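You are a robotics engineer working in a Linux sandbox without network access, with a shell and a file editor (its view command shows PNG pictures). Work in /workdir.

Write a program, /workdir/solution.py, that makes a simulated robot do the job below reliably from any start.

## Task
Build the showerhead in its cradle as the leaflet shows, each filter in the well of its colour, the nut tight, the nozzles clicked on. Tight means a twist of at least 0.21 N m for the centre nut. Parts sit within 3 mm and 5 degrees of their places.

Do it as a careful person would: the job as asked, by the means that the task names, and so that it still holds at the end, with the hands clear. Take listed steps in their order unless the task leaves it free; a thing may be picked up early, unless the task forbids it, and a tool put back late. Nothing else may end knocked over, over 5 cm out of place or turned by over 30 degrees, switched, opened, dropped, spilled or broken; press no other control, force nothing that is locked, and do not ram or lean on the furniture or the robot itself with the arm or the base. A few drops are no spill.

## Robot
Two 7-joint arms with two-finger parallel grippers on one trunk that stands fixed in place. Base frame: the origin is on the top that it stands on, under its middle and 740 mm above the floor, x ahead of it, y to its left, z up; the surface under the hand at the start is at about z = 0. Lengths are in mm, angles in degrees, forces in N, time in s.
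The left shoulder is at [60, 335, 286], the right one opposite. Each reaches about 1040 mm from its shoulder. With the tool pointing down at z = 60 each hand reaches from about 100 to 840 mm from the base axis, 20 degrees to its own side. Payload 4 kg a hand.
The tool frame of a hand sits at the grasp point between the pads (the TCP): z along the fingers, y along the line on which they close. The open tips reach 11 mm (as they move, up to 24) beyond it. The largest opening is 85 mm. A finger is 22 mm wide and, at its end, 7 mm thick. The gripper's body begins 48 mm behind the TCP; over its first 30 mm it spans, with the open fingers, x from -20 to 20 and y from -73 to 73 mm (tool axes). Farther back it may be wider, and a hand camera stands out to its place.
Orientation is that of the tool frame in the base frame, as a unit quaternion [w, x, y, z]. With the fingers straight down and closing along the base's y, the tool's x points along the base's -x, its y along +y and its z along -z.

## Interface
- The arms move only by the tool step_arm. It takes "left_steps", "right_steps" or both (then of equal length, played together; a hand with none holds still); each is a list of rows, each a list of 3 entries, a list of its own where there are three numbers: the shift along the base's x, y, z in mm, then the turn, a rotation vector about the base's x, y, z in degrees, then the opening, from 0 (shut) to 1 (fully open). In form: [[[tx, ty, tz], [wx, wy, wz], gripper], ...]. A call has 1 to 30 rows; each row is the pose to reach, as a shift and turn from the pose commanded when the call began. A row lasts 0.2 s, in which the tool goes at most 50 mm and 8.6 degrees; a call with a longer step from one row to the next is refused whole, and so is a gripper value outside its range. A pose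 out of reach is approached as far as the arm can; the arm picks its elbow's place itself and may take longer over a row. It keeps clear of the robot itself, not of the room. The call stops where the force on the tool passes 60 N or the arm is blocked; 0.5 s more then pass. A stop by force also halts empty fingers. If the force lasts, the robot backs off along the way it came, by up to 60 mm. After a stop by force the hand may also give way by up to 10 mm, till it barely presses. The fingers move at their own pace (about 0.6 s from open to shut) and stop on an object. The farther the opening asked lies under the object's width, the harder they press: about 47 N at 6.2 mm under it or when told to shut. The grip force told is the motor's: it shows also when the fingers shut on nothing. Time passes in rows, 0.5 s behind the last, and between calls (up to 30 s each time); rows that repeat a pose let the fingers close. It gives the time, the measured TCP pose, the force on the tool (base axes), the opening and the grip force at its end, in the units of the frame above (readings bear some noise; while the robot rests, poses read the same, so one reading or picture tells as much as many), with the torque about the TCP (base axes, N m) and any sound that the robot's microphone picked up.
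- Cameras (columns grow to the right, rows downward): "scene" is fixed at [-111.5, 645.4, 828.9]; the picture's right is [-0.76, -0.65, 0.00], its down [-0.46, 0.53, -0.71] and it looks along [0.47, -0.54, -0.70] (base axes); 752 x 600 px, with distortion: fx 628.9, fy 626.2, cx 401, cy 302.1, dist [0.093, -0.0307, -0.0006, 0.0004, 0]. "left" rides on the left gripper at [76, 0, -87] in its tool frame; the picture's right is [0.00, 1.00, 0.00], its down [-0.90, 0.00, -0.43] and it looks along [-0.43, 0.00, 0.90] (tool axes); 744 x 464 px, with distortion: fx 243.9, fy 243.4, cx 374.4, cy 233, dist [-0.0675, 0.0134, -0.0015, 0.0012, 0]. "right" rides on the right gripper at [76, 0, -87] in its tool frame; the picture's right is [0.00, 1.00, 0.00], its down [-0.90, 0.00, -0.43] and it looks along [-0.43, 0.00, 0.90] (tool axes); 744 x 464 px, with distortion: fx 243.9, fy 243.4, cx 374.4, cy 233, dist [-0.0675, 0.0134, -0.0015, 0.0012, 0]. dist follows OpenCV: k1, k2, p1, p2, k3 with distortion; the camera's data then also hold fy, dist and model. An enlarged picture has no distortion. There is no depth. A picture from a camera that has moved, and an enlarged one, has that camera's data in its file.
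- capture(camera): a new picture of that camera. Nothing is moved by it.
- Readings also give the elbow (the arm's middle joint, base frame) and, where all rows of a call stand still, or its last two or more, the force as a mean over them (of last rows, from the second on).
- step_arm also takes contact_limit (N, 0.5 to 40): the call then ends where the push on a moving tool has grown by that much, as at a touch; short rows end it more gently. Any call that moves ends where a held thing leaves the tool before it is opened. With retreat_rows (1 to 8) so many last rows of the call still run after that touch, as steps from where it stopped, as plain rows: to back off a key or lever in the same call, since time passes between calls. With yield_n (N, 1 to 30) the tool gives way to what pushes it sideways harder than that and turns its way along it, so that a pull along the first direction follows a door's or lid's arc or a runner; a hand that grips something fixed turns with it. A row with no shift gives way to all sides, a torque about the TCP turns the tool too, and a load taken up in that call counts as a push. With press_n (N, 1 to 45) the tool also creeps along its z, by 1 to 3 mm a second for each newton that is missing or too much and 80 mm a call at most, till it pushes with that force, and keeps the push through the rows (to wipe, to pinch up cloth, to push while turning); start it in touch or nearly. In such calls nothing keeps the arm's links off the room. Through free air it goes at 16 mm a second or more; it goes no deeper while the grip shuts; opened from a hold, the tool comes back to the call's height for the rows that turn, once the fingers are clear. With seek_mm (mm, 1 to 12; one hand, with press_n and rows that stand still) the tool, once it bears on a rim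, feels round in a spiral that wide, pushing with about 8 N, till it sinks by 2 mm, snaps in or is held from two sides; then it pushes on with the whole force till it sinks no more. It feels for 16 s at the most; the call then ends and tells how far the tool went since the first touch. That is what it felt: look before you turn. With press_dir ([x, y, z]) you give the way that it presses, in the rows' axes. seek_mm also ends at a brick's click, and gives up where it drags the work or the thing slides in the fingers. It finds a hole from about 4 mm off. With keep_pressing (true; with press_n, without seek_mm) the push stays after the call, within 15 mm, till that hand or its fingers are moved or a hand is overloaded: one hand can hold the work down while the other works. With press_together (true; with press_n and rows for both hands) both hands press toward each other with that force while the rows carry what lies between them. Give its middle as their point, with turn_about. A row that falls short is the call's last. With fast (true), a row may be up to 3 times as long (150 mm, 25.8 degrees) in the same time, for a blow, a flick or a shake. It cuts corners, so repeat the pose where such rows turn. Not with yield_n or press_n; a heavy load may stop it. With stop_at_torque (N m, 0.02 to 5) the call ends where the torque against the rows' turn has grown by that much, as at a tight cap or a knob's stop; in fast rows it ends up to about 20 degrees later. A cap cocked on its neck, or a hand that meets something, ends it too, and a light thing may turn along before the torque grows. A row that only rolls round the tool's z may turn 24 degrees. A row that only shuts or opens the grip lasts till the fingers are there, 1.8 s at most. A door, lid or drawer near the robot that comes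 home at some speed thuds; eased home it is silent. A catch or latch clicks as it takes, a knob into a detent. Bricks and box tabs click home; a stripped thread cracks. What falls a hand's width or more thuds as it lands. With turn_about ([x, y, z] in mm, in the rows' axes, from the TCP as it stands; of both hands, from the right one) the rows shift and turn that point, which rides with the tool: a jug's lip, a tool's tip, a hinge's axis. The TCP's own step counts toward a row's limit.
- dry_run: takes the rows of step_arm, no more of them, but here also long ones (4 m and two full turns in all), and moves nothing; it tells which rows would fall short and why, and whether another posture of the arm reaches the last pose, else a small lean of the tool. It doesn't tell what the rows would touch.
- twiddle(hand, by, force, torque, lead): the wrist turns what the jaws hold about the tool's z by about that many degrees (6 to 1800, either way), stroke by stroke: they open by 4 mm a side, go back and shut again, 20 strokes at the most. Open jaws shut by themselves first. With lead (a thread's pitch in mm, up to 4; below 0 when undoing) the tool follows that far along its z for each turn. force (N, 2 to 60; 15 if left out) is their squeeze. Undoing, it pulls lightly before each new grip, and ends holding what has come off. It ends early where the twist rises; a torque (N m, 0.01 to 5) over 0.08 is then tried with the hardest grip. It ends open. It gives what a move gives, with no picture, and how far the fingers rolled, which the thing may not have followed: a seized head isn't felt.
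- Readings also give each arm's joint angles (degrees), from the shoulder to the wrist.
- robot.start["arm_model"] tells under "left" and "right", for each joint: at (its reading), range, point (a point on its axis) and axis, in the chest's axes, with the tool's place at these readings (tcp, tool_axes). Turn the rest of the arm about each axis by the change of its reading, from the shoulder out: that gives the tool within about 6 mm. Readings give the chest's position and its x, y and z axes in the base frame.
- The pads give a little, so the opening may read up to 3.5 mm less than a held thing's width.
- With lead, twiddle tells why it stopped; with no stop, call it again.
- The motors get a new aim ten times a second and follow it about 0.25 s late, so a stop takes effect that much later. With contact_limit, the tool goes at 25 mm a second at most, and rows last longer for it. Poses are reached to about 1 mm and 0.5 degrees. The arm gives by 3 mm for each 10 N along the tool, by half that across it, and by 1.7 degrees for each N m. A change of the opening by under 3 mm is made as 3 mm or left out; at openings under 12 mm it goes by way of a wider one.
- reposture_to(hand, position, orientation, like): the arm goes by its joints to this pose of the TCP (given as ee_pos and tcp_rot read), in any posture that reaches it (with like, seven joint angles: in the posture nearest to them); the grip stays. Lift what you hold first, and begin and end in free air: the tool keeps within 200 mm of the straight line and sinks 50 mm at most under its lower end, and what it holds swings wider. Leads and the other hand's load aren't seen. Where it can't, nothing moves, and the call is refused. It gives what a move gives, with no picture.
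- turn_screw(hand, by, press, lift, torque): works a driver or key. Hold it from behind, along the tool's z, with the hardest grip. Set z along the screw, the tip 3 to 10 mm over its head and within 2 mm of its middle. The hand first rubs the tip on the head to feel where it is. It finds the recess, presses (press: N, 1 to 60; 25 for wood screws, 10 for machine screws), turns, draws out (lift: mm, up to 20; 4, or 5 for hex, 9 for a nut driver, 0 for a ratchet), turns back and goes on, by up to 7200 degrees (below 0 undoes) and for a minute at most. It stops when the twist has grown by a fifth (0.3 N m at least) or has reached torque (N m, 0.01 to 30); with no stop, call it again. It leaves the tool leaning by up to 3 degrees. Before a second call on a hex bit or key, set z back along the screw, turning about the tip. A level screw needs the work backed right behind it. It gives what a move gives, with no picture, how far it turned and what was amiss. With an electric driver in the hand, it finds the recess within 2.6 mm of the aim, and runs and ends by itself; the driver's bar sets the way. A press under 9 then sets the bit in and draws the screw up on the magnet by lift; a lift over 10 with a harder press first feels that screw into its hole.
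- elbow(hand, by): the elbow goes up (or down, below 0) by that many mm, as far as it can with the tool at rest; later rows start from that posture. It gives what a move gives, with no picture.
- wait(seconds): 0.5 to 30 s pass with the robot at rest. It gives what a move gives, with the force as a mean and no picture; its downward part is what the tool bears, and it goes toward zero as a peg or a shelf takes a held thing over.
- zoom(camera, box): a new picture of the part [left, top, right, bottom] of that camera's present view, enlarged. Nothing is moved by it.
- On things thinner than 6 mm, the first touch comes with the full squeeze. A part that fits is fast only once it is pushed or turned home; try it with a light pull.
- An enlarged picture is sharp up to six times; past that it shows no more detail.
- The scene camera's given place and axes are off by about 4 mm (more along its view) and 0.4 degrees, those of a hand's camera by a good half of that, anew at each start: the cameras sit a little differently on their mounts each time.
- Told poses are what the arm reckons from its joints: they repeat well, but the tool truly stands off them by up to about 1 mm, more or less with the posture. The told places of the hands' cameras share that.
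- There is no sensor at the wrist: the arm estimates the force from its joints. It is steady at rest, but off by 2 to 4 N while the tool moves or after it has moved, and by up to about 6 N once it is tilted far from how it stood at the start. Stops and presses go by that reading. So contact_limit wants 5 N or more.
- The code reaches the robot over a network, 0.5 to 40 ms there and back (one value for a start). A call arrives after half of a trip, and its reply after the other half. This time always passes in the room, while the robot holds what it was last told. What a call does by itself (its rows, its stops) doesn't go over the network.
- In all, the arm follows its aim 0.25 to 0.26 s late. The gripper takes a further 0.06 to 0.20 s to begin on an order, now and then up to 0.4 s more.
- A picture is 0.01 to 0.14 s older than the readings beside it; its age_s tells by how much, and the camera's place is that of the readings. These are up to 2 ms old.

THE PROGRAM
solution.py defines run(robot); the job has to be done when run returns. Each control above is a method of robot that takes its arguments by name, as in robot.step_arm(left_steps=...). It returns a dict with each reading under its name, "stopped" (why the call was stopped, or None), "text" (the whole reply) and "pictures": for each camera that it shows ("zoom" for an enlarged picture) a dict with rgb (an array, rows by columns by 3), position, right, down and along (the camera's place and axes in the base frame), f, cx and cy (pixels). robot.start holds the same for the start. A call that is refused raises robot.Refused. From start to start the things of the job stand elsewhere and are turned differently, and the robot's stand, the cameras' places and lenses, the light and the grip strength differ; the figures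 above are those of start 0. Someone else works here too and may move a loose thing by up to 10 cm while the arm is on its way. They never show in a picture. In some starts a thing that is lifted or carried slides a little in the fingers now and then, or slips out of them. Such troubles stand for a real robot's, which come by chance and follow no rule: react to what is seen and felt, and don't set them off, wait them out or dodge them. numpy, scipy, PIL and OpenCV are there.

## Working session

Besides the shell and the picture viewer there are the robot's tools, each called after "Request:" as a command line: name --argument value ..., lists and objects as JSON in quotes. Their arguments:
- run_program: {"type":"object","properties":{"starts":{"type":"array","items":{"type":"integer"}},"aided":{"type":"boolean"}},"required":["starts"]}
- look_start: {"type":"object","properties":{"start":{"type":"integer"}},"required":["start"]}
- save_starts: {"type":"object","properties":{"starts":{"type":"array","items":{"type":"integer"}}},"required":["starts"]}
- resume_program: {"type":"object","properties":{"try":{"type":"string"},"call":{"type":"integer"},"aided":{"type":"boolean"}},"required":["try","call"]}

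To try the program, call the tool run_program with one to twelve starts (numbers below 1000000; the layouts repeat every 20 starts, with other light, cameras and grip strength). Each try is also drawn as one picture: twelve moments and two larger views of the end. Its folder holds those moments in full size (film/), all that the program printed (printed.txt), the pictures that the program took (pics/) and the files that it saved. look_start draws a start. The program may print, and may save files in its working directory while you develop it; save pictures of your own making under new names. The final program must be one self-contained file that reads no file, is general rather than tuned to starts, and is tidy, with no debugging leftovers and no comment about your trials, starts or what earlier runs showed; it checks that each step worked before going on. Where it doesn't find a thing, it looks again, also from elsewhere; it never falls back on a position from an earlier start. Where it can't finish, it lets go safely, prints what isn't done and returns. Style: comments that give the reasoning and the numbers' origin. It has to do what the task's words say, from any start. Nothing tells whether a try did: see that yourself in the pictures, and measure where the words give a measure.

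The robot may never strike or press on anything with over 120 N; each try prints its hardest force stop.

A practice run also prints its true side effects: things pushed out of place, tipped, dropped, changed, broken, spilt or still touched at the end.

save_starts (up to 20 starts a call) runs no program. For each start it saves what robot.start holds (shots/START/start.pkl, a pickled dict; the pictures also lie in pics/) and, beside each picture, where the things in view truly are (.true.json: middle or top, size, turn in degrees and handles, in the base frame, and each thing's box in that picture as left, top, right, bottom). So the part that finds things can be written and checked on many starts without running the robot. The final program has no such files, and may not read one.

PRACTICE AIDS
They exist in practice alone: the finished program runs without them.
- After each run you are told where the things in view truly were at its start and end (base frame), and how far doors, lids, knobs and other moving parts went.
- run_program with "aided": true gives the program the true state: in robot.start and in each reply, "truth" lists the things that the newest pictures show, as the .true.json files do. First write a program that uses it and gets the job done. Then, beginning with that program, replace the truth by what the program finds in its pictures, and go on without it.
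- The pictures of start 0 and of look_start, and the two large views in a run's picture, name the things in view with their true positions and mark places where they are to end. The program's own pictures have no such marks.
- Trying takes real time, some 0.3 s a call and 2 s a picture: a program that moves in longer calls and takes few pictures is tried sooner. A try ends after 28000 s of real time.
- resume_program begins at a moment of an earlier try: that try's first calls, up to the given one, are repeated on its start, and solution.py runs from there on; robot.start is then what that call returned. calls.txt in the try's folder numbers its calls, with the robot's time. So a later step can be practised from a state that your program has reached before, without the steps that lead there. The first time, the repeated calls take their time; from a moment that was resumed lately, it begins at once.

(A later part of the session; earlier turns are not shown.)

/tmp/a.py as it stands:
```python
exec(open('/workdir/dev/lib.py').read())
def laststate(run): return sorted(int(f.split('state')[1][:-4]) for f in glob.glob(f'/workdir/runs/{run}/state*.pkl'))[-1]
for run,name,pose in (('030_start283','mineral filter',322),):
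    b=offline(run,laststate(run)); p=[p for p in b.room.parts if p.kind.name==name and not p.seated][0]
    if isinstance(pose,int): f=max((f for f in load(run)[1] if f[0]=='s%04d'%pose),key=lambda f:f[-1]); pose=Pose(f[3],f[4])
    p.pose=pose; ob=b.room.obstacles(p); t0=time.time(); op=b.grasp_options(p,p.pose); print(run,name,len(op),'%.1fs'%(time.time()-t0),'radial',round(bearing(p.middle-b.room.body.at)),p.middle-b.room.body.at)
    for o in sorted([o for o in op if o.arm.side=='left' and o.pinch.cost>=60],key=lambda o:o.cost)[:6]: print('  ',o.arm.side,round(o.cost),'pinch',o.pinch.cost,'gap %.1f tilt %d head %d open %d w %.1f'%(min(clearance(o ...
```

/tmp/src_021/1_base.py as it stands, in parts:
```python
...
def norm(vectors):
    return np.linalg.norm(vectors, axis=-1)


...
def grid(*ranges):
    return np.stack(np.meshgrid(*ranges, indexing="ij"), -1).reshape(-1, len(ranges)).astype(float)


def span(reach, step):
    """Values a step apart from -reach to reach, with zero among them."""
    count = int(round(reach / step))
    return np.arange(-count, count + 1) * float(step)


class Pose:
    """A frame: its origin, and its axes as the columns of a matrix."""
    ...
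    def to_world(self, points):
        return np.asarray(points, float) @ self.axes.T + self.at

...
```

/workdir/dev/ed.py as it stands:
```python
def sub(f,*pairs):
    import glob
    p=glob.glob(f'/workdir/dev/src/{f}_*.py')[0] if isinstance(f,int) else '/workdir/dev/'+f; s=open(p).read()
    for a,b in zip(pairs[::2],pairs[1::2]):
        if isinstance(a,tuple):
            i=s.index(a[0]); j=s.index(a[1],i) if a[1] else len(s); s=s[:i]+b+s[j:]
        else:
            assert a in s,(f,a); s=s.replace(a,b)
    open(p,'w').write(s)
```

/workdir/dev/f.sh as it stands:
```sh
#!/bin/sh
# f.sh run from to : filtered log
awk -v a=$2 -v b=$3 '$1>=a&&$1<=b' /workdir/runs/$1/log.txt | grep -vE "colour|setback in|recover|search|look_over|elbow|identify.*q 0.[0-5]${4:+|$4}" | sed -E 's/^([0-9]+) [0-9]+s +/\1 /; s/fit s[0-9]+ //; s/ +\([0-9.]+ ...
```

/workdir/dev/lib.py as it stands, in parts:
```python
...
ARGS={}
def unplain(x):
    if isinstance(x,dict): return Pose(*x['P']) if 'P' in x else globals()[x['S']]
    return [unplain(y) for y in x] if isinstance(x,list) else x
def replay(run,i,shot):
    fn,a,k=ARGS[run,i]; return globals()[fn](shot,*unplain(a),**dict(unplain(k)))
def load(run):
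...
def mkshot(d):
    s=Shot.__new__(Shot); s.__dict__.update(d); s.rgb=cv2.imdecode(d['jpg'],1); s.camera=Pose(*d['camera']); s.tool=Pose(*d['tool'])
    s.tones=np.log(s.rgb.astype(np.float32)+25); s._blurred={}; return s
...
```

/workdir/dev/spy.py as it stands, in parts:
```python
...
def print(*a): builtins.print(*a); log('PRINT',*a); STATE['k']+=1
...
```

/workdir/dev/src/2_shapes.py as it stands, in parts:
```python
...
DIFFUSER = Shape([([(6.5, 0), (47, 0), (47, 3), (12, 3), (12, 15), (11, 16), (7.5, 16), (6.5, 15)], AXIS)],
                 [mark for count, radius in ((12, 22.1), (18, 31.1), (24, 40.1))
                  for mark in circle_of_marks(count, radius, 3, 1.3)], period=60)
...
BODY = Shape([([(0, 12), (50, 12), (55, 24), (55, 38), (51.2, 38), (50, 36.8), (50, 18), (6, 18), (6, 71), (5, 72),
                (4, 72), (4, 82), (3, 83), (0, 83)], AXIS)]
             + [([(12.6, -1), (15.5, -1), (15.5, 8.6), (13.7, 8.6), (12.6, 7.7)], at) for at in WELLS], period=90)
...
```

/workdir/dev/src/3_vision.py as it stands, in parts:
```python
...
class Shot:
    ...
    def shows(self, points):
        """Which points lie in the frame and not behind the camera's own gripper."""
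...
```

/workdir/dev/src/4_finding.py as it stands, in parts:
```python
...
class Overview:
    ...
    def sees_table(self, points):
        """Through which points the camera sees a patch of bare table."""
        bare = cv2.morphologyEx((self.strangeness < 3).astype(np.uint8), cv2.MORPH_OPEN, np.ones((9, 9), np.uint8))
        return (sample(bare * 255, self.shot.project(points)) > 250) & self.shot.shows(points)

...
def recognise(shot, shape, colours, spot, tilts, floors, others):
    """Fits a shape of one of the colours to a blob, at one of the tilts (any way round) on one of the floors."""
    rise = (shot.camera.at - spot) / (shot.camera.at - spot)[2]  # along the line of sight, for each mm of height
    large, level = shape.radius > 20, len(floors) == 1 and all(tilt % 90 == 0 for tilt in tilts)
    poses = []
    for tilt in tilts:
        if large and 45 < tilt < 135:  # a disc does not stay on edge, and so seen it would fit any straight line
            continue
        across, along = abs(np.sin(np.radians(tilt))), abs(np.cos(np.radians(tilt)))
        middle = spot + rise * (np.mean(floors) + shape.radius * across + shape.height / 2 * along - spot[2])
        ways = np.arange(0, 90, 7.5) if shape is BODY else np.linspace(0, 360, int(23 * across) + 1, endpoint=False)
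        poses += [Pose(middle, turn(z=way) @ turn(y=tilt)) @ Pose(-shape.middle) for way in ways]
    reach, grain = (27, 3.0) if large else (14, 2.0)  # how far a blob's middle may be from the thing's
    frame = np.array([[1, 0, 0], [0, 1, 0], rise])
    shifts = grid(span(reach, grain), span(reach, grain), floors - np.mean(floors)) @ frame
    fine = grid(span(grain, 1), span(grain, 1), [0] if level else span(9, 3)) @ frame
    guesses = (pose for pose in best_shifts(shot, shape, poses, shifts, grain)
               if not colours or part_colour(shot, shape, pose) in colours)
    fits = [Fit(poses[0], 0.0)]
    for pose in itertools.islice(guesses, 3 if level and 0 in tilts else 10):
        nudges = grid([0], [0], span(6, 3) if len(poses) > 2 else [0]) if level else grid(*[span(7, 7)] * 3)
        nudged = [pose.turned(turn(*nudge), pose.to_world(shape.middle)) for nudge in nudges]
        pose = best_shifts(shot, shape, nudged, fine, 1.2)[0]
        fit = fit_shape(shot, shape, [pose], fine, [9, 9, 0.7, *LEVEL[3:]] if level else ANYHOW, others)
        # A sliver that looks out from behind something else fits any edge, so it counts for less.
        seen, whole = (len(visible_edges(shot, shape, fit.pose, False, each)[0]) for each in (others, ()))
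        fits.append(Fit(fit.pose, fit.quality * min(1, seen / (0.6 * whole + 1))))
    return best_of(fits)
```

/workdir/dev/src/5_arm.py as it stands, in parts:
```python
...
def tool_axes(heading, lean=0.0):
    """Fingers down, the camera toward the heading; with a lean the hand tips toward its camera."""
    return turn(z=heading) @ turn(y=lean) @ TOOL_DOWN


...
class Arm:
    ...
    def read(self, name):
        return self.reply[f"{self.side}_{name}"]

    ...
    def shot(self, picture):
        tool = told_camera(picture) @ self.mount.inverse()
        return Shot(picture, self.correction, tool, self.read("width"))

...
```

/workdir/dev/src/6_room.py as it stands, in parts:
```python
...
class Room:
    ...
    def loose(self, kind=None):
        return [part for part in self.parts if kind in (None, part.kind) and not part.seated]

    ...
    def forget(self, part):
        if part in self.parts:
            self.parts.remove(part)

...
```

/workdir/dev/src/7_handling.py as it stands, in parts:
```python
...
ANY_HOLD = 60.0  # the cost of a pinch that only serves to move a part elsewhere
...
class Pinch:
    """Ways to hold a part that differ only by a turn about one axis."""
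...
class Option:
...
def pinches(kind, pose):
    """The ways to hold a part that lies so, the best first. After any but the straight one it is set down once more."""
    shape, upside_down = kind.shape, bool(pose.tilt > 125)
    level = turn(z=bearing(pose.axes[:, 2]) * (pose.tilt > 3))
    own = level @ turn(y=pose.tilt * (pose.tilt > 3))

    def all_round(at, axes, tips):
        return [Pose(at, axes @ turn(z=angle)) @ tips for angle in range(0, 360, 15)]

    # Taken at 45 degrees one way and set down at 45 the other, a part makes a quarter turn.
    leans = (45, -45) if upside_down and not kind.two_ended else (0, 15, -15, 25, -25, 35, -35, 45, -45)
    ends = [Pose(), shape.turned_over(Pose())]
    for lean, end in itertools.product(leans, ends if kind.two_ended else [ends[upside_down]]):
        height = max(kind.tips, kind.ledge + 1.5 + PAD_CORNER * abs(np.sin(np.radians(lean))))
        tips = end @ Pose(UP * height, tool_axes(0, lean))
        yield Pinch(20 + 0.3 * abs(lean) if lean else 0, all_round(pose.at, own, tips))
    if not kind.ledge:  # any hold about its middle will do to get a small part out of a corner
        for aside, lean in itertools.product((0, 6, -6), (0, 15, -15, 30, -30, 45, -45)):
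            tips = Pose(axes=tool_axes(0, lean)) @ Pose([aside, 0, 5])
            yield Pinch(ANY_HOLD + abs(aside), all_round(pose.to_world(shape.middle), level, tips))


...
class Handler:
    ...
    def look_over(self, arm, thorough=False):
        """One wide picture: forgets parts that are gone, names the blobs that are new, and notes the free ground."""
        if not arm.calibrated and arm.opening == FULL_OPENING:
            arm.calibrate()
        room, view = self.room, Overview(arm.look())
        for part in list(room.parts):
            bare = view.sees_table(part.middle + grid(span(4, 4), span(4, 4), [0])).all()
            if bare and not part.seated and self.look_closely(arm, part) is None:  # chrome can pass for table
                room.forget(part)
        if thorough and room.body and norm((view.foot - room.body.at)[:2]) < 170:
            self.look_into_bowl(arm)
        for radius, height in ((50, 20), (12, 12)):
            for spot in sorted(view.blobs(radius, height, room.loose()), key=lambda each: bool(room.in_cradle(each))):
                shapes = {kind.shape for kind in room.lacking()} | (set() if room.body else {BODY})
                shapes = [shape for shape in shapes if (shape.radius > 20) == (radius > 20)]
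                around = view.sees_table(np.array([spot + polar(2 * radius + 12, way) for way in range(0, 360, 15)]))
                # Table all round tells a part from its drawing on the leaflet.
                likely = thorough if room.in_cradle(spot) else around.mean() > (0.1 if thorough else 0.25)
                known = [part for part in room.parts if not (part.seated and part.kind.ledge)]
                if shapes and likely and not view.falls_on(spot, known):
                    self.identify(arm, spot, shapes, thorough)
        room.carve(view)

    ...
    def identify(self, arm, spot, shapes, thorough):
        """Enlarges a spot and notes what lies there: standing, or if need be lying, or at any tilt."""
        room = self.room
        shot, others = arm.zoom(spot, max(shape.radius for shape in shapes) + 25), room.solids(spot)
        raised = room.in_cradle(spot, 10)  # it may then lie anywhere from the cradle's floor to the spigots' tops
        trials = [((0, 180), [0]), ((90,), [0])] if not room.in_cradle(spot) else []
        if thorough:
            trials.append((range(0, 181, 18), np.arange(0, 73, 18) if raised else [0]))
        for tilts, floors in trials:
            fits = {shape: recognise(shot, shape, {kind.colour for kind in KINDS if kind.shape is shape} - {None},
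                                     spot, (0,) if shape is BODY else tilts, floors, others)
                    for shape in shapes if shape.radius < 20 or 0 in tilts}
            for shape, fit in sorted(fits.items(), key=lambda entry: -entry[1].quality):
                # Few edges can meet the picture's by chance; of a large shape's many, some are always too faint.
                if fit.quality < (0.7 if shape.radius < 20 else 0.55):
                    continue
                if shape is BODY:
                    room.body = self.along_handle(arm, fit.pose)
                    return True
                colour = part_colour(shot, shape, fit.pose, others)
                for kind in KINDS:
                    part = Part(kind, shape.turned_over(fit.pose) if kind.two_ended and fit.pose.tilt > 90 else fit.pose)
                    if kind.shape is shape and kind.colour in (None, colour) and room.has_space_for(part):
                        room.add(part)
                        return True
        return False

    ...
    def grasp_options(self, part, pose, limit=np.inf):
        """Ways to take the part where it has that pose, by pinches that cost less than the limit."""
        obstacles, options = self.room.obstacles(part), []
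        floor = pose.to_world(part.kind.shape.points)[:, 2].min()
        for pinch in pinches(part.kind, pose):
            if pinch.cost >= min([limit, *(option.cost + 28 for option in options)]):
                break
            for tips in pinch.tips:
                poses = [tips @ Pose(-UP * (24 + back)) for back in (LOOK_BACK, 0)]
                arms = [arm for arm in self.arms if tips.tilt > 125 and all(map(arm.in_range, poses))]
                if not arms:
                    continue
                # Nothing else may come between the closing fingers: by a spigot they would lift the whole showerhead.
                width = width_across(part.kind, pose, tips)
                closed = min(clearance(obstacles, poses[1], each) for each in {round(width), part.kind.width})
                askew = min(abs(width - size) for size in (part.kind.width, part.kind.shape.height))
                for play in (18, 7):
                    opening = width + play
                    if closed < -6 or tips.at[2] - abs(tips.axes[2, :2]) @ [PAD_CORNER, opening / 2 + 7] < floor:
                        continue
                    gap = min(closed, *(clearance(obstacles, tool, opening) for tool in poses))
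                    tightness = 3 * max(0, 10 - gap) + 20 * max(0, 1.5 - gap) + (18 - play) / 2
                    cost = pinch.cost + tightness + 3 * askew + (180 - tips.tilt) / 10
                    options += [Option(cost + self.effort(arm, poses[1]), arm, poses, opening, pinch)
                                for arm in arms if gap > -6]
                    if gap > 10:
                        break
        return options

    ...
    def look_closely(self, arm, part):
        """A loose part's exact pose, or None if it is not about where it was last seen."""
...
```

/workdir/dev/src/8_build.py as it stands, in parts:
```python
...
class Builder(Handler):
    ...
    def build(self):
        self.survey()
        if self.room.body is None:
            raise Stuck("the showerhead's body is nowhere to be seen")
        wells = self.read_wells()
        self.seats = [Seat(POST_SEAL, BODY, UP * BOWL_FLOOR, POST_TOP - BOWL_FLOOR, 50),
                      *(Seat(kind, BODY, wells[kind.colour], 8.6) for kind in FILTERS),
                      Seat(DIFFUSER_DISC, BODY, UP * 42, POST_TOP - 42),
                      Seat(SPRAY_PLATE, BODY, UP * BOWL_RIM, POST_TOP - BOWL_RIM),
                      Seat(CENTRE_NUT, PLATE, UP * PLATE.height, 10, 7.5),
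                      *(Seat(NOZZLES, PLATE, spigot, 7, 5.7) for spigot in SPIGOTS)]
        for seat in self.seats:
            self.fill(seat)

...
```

View /tmp/m.png

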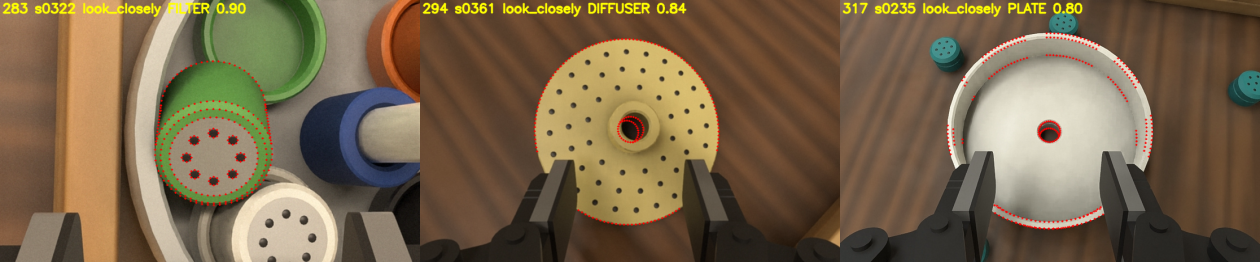

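```bash
cd /workdir/dev; cat > /tmp/p.py <<'E'
exec(open('/workdir/dev/ed.py').read())
sub(4,'''        if large and 45 < tilt < 135:  # a disc does not stay on edge, and so seen it would fit any straight line
''','''        if large and tilt > 45:  # a disc's edge would fit any straight line, and its plain back any circle
''')
sub(7,('        for part in list(room.parts):','        if thorough and room.body'),'''        for part in room.loose():
            bare = view.sees_table(part.middle + grid(span(4, 4), span(4, 4), [0])).all()
            near = view.shot.shows(part.middle) and norm((part.middle - view.foot)[:2]) < 0.8 * view.reach
            # Chrome can pass for bare table, and a lost part may have rolled into another one's place.
            if (bare or thorough and near) and self.look_closely(arm, part) is None:
                room.forget(part)
''',
'''        for aside, lean in itertools.product((0, 6, -6), (0, 15, -15, 30, -30, 45, -45)):
            tips = Pose(axes=tool_axes(0, lean)) @ Pose([aside, 0, 5])
            yield Pinch(ANY_HOLD + abs(aside), all_round(pose.to_world(shape.middle), level, tips))
''','''        middle = pose.to_world(shape.middle)
        depths = (5, 9 - (pose.to_world(shape.points) - middle)[:, 2].max())  # past its middle, or just by its top
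        for depth, aside, lean in itertools.product(depths, (0, 6, -6), (0, 15, -15, 30, -30, 45, -45)):
            tips = Pose(axes=tool_axes(0, lean)) @ Pose([aside, 0, depth])
            yield Pinch(ANY_HOLD + abs(aside) + 15 * (depth < 5), all_round(middle, level, tips))
''','closed < -6 or','closed < -2 or',
'spot, (0,) if shape is BODY else tilts, floors, others)','spot, (0,) if shape is BODY else tilts, floors, others)')
E
python3 /tmp/p.py; python3 /tmp/a.py; grep -hE "identify (DIFF|PLATE)" ../runs/0{29,30}_*/log.txt | awk '{q=$(NF-1); t=$(NF-5); if(q>0.42) print $6, (t>90?"down":"up"), q}' | sort | awk '{k=$1" "$2; a[k]=a[k]" "substr($3,3)} END{for(k in a) print k, a[k]}'; cat > /tmp/b.py <<'E'
exec(open('/workdir/dev/lib.py').read())
run='030_start294'; shots,fits=load(run)
for i,f in enumerate(fits):
    if f[0]=='s0347' and f[2]=='DIFFUSER':
        r=replay(run,i,mkshot(shots[f[0]])); print(r.pose.at,r.pose.tilt,r.quality,unplain(ARGS[run,i][1])[2:5])
s=mkshot(shots['s0361']); r=recognise(s,DIFFUSER,set(),np.array([324,249,8.]),range(0,46,18),np.array([0]),[]); print(r.pose.at,r.pose.tilt,r.quality)
E
python3 /tmp/b.py; ./f.sh 030_start294 340 349 | head
```

```text
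030_start283 mineral filter 680 24.8s radial -91 [ -0.51287316 -36.91507645  34.39311243]
   left 120 pinch 75.0 gap 3.3 tilt 0 head 229 open 49 w 31.7
   left 121 pinch 75.0 gap 3.3 tilt 0 head 49 open 49 w 31.7
   left 125 pinch 81.0 gap 3.7 tilt 0 head 214 open 49 w 31.3
   left 125 pinch 81.0 gap 3.7 tilt 0 head 34 open 49 w 31.3
   left 125 pinch 75.0 gap 3.3 tilt 0 head 229 open 38 w 31.7
   left 126 pinch 81.0 gap 3.3 tilt 0 head 229 open 49 w 31.7
DIFFUSER down  81
PLATE down  46 46 47 47 75 93 94 94 94 94 94 95 95 95 95 95 95 95 96
PLATE up  63 64 64 67 67 68 68 68 69 69 70 70 70 70 70 71 71 71 72 72 72 72 73 73 73 74 74 74 75 75
DIFFUSER up  77 78 79 79 81 81 81 82 82 82 82 83 84 85 85 86 86 86 86 86 86 87 87 88 88 88 89
[332.71852086 263.9154106    0.11740731] 0.011566158387862666 0.3467585395851426 [array([326.98036128, 259.30596881,  20.        ]), [0, 180], [0]]
[332.17979433 264.1747819   12.54817671] 16.609672453868047 0.8505074174711719
340 INJECT diffuser disc row 10 of 16 [331. 267. 94.]
342 PRINT diffuser disc: injected drop
345 chose a place to look from left cost 1.2 pinch 0 tilt 0 head 270 open 85 [333. 292. 190.] failed 0
347 identify DIFFUSER [332.8 264.7 15.9] tilt 179.9 yaw 160.0 q 0.81
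347 take diffuser disc
```

```bash
cd /workdir/dev && ls && cat mk.sh && wc -l src/*.py && cat src/1_base.py src/2_shapes.py
```

```text
base.py
drops.py
ed.py
f.sh
geo1.py
geo2.py
geo3.py
geo4.py
geo5.py
lg.sh
lib.py
mk.sh
mont.py
noz.py
noz2.py
nut.py
post.py
proxy.py
resume.py
seal.py
seal2.py
see.py
spy.py
src
stats.py
t1.py
t2.py
t3.py
t4.py
t5.py
tcommon.py
tr.sh
undefined.py
#!/bin/sh
cd /workdir; cat dev/src/[1-9]*.py "$@" > solution.py; python3 -c "import ast;ast.parse(open('solution.py').read())"
  112 src/1_base.py
  144 src/2_shapes.py
  236 src/3_vision.py
  109 src/4_finding.py
  263 src/5_arm.py
  127 src/6_room.py
  457 src/7_handling.py
  330 src/8_build.py
 1778 total
"""Builds the showerhead in its cradle in the leaflet's order: post seal, four filters, diffuser
disc, spray plate, centre nut, six nozzles.

Every part is a turned shape of known size, so one enlarged picture from a hand camera gives its
whole pose: the shape's edges are fitted to the picture's. The same fit finds a part on the table,
measures it between the fingers just before it goes in, and checks it on its seat afterwards.

Lengths are in mm, angles in degrees, forces in N; poses are in the base frame unless said otherwise.
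"""
import contextlib
import itertools
from dataclasses import dataclass

import cv2
import numpy as np
from scipy.spatial import cKDTree
from scipy.spatial.transform import Rotation

UP = np.array([0.0, 0.0, 1.0])


class Setback(Exception):
    """A step did not work out; the part it was about is looked for and tried again."""


class Stuck(Exception):
    """The job cannot be finished."""


# ---------------------------------------------------------------------------------- geometry

def norm(vectors):
    return np.linalg.norm(vectors, axis=-1)


def unit(vectors):
    return vectors / np.maximum(norm(vectors), 1e-9)[..., None]


def turn(x=0.0, y=0.0, z=0.0):
    """The matrix of a rotation vector."""
    return cv2.Rodrigues(np.radians([float(x), float(y), float(z)]))[0]


def turn_vector(matrix):
    return Rotation.from_matrix(matrix).as_rotvec(degrees=True)


def shortest_turn(first, second):
    """The turn that takes one unit vector to another."""
    axis = np.cross(first, second)
    if norm(axis) < 1e-6:
        axis = 1e-6 * unit(np.cross(first, [0.6, 0.8, 0.0]))
    return turn(*unit(axis) * np.degrees(np.arctan2(norm(axis), np.dot(first, second))))


def wrap(angle, period=360.0):
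    return (angle + period / 2) % period - period / 2


def bearing(vector):
    return float(np.degrees(np.arctan2(vector[1], vector[0])))


def polar(radius, angle, z=0.0):
    return np.array([radius * np.cos(np.radians(angle)), radius * np.sin(np.radians(angle)), z])


def grid(*ranges):
    return np.stack(np.meshgrid(*ranges, indexing="ij"), -1).reshape(-1, len(ranges)).astype(float)


def span(reach, step):
    """Values a step apart from -reach to reach, with zero among them."""
    count = int(round(reach / step))
    return np.arange(-count, count + 1) * float(step)


class Pose:
    """A frame: its origin, and its axes as the columns of a matrix."""

    def __init__(self, at=(0, 0, 0), axes=None):
        self.at = np.array(at, float)
        self.axes = np.eye(3) if axes is None else np.array(axes, float)

    def __matmul__(self, other):
        return Pose(self.to_world(other.at), self.axes @ other.axes)

    def inverse(self):
        return Pose(-self.at @ self.axes, self.axes.T)

    def to_world(self, points):
        return np.asarray(points, float) @ self.axes.T + self.at

    def to_local(self, points):
        return (np.asarray(points, float) - self.at) @ self.axes

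    def shifted(self, shift):
        return Pose(self.at + shift, self.axes)

    def turned(self, matrix, about):
        return Pose(about + matrix @ (self.at - about), matrix @ self.axes)

    @property
    def yaw(self):
        return bearing(self.axes[:, 0])

    @property
    def tilt(self):
        return float(np.degrees(np.arccos(np.clip(self.axes[2, 2], -1, 1))))


# ------------------------------------------------------------------------------------ shapes

class Shape:
    """Turned solids with round dark marks on them. The origin is in the middle of the underside.

    solids: (profile, centre) pairs; a profile is a closed outline of (radius, height) corners.
    marks: (centre, radius) pairs. period: the turn about z after which the shape looks the same.
    """
    CELL = 0.1  # grain of the cross-sections that lines of sight are tested against

    def __init__(self, solids, marks=(), period=None):
        self.solids = [(np.array(profile, float), np.array(centre, float)) for profile, centre in solids]
        self.marks = np.array([centre for centre, _ in marks]).reshape(-1, 3)
        self.period = period
        self.radius, self.height = self.solids[0][0].max(0)
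        self.middle = UP * self.height / 2
        rings = [(centre + UP * z, r, False) for profile, centre in self.solids for r, z in profile if r > 0]
        rings += [(centre, radius, True) for centre, radius in marks]
        points, tangents, on_mark = [], [], []
        for centre, radius, is_mark in rings:
            angles = np.linspace(0, 2 * np.pi, int(np.clip(5 * radius, 8, 150)), endpoint=False)
            outward = np.stack([np.cos(angles), np.sin(angles), 0 * angles], 1)
            points.append(centre + radius * outward)
            tangents.append(np.cross(UP, outward))
            on_mark.append(np.full(len(angles), is_mark))
        self.points, self.tangents, self.on_mark = map(np.concatenate, (points, tangents, on_mark))
        self.sections = [self._section(profile) for profile, _ in self.solids]

    def _section(self, profile):
        """The filled profile, pared by 0.2 mm so that no edge is hidden by its own faces."""
        corners = np.round(profile / self.CELL).astype(np.int32) + [0, 4]
        filled = np.zeros(corners.max(0)[::-1] + 5, np.uint8)
        cv2.fillPoly(filled, [corners], 1)
        return cv2.erode(filled, np.ones((5, 5), np.uint8)).astype(bool)

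    def turned_over(self, pose):
        return pose @ Pose(UP * self.height, turn(x=180))

    def distances(self, points):
        """How far points in its own frame lie outside the shape; below zero inside."""
        flat = np.stack([norm(points[:, :2]), points[:, 2]], 1)
        away = np.maximum(flat[:, 0] - self.radius, abs(flat[:, 1] - self.height / 2) - self.height / 2)
        profile = np.float32(self.solids[0][0])
        outline = np.concatenate([profile, profile[::-1] * np.float32([-1, 1])]) if profile[0, 0] == 0 else profile
        away[away < 0] = [-cv2.pointPolygonTest(outline, tuple(point), True) for point in flat[away < 0]]
        return away

    def hides(self, points, eye):
        """Which of the points the shape hides from the eye (all in the shape's own frame)."""
        ways = unit(eye - points)
        bound = np.hypot(self.radius, self.height / 2)
        first = np.maximum(((self.middle - points) * ways).sum(1) - bound, 0)
        steps = first[:, None] + np.r_[0.5, 1.0, np.arange(1.6, 2 * bound, 1.2)]
        probes = (points[:, None] + steps[..., None] * ways[:, None]).astype(np.float32)
        hidden = np.zeros(len(points), bool)
        for (_, centre), section in zip(self.solids, self.sections):
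            r = np.hypot(probes[..., 0] - centre[0], probes[..., 1] - centre[1]) / self.CELL + 0.5
            z = (probes[..., 2] - centre[2]) / self.CELL + 4.5
            rows, columns = section.shape
            hidden |= section[z.clip(0, rows - 1).astype(int), r.clip(0, columns - 1).astype(int)].any(1)
        return hidden

    def edges(self, eye, with_marks):
        """Points and tangents of the edges seen from the eye, with the outlines of the outer wall."""
        keep = ~self.on_mark | with_marks
        points, tangents = [self.points[keep]], [self.tangents[keep]]
        profile, away = self.solids[0][0], norm(eye[:2])
        wall = profile[profile[:, 0] == self.radius, 1]
        if away > 1.5 * self.radius:
            heights = np.arange(wall.min() + 1, wall.max(), 1.5)[:, None] * UP
            for side in (-1, 1):
                angle = bearing(eye) + side * np.degrees(np.arccos(self.radius / away))
                points.append(polar(self.radius, angle) + heights)
                tangents.append(np.tile(UP, (len(heights), 1)))
        points, tangents = np.concatenate(points), np.concatenate(tangents)
        seen = ~self.hides(points, eye)
        return points[seen], tangents[seen]


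def circle_of_marks(count, radius, z, size):
    return [(polar(radius, 360 * i / count, z), size) for i in range(count)]


# The kit's dimensions, measured in close pictures of each part.
AXIS = (0, 0, 0)
FILTER = Shape([([(0, 0), (9, 0), (10.8, 0), (12, 1.2), (12, 22.8), (10.8, 24), (9, 24), (0, 24)], AXIS)],
               circle_of_marks(8, 5.5, 24, 1.0) + circle_of_marks(8, 5.5, 0, 1.0), period=45)
SEAL = Shape([([(6.5, 1), (7.5, 0), (10.4, 0), (11, 0.6), (11, 23.4), (10.4, 24), (7.5, 24), (6.5, 23)], AXIS)])
NOZZLE = Shape([([(0, 8), (4.7, 8), (4.7, 0.7), (5.5, 0), (9.5, 0), (10, 0.5), (10, 7.5), (10, 13), (8, 15),
                  (0, 15)], AXIS)], circle_of_marks(6, 5, 15, 0.9) + [(UP * 15, 0.9)], period=60)
NUT = Shape([([(0, 13), (4.2, 13), (4.2, 1), (5.2, 0), (13.5, 0), (14, 0.5), (14, 13.5), (11.5, 16), (0, 16)], AXIS)])
DIFFUSER = Shape([([(6.5, 0), (47, 0), (47, 3), (12, 3), (12, 15), (11, 16), (7.5, 16), (6.5, 15)], AXIS)],
                 [mark for count, radius in ((12, 22.1), (18, 31.1), (24, 40.1))
                  for mark in circle_of_marks(count, radius, 3, 1.3)], period=60)
SPIGOT_CIRCLE, PLATE_FACE = 36.0, 24.0
SPIGOTS = [polar(SPIGOT_CIRCLE, 60 * i, PLATE_FACE) for i in range(6)]
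PLATE = Shape([([(6.5, 20), (52, 20), (52, 0), (55, 0), (55, 22), (53, 24), (13, 24), (13, 34), (12, 35), (7.5, 35),
                 (6.5, 34)], AXIS)] + [([(0, 0), (4.5, -1), (4.5, 6), (3.5, 7), (0, 7)], at) for at in SPIGOTS],
              circle_of_marks(6, SPIGOT_CIRCLE, 31, 2.3) + circle_of_marks(36, 50, 24, 0.8)
              + circle_of_marks(12, 20, 24, 0.8), period=60)
# The body's frame has x along the handle; its heights count from the table that the cradle stands on.
WELL_CIRCLE, BOWL_FLOOR, BOWL_RIM, POST_TOP = 32.0, 18.0, 38.0, 83.0
WELLS = [polar(WELL_CIRCLE, 45 + 90 * i, BOWL_FLOOR) for i in range(4)]
BODY = Shape([([(0, 12), (50, 12), (55, 24), (55, 38), (51.2, 38), (50, 36.8), (50, 18), (6, 18), (6, 71), (5, 72),
                (4, 72), (4, 82), (3, 83), (0, 83)], AXIS)]
             + [([(12.6, -1), (15.5, -1), (15.5, 8.6), (13.7, 8.6), (12.6, 7.7)], at) for at in WELLS], period=90)


@dataclass(eq=False)
class Kind:
    """A kind of part, and how it is held."""
    name: str
    shape: Shape
    width: float  # where the fingers take it
    tips: float  # how far over its underside the finger tips end, so that they stay clear of its seat
    colour: str = None  # where that tells it from others
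    ledge: float = 0.0  # the height of the disc round a hub
    soft: bool = False  # a hard grip flattens it
    count: int = 1
    two_ended: bool = False  # it is the same either way up


POST_SEAL = Kind("post seal", SEAL, 22, 12, "blue", soft=True, two_ended=True)
FILTERS = [Kind(f"{name} filter", FILTER, 24, 13, colour, two_ended=True) for name, colour
           in (("cotton", "white"), ("carbon", "black"), ("citrus", "orange"), ("mineral", "green"))]
DIFFUSER_DISC = Kind("diffuser disc", DIFFUSER, 24, 5.5, ledge=3)
SPRAY_PLATE = Kind("spray plate", PLATE, 26, 26, ledge=PLATE_FACE)
CENTRE_NUT = Kind("centre nut", NUT, 28, 3)
NOZZLES = Kind("nozzle", NOZZLE, 20, 3, "teal", count=6)
KINDS = [POST_SEAL, *FILTERS, DIFFUSER_DISC, SPRAY_PLATE, CENTRE_NUT, NOZZLES]


@dataclass(eq=False)
class Part:
    kind: Kind
    pose: Pose
    seated: bool = False
    perched: bool = False  # it lies on top of a post or spigot, and pressing has not started it
    setbacks: int = 0

    @property
    def middle(self):
        return self.pose.to_world(self.kind.shape.middle)
```

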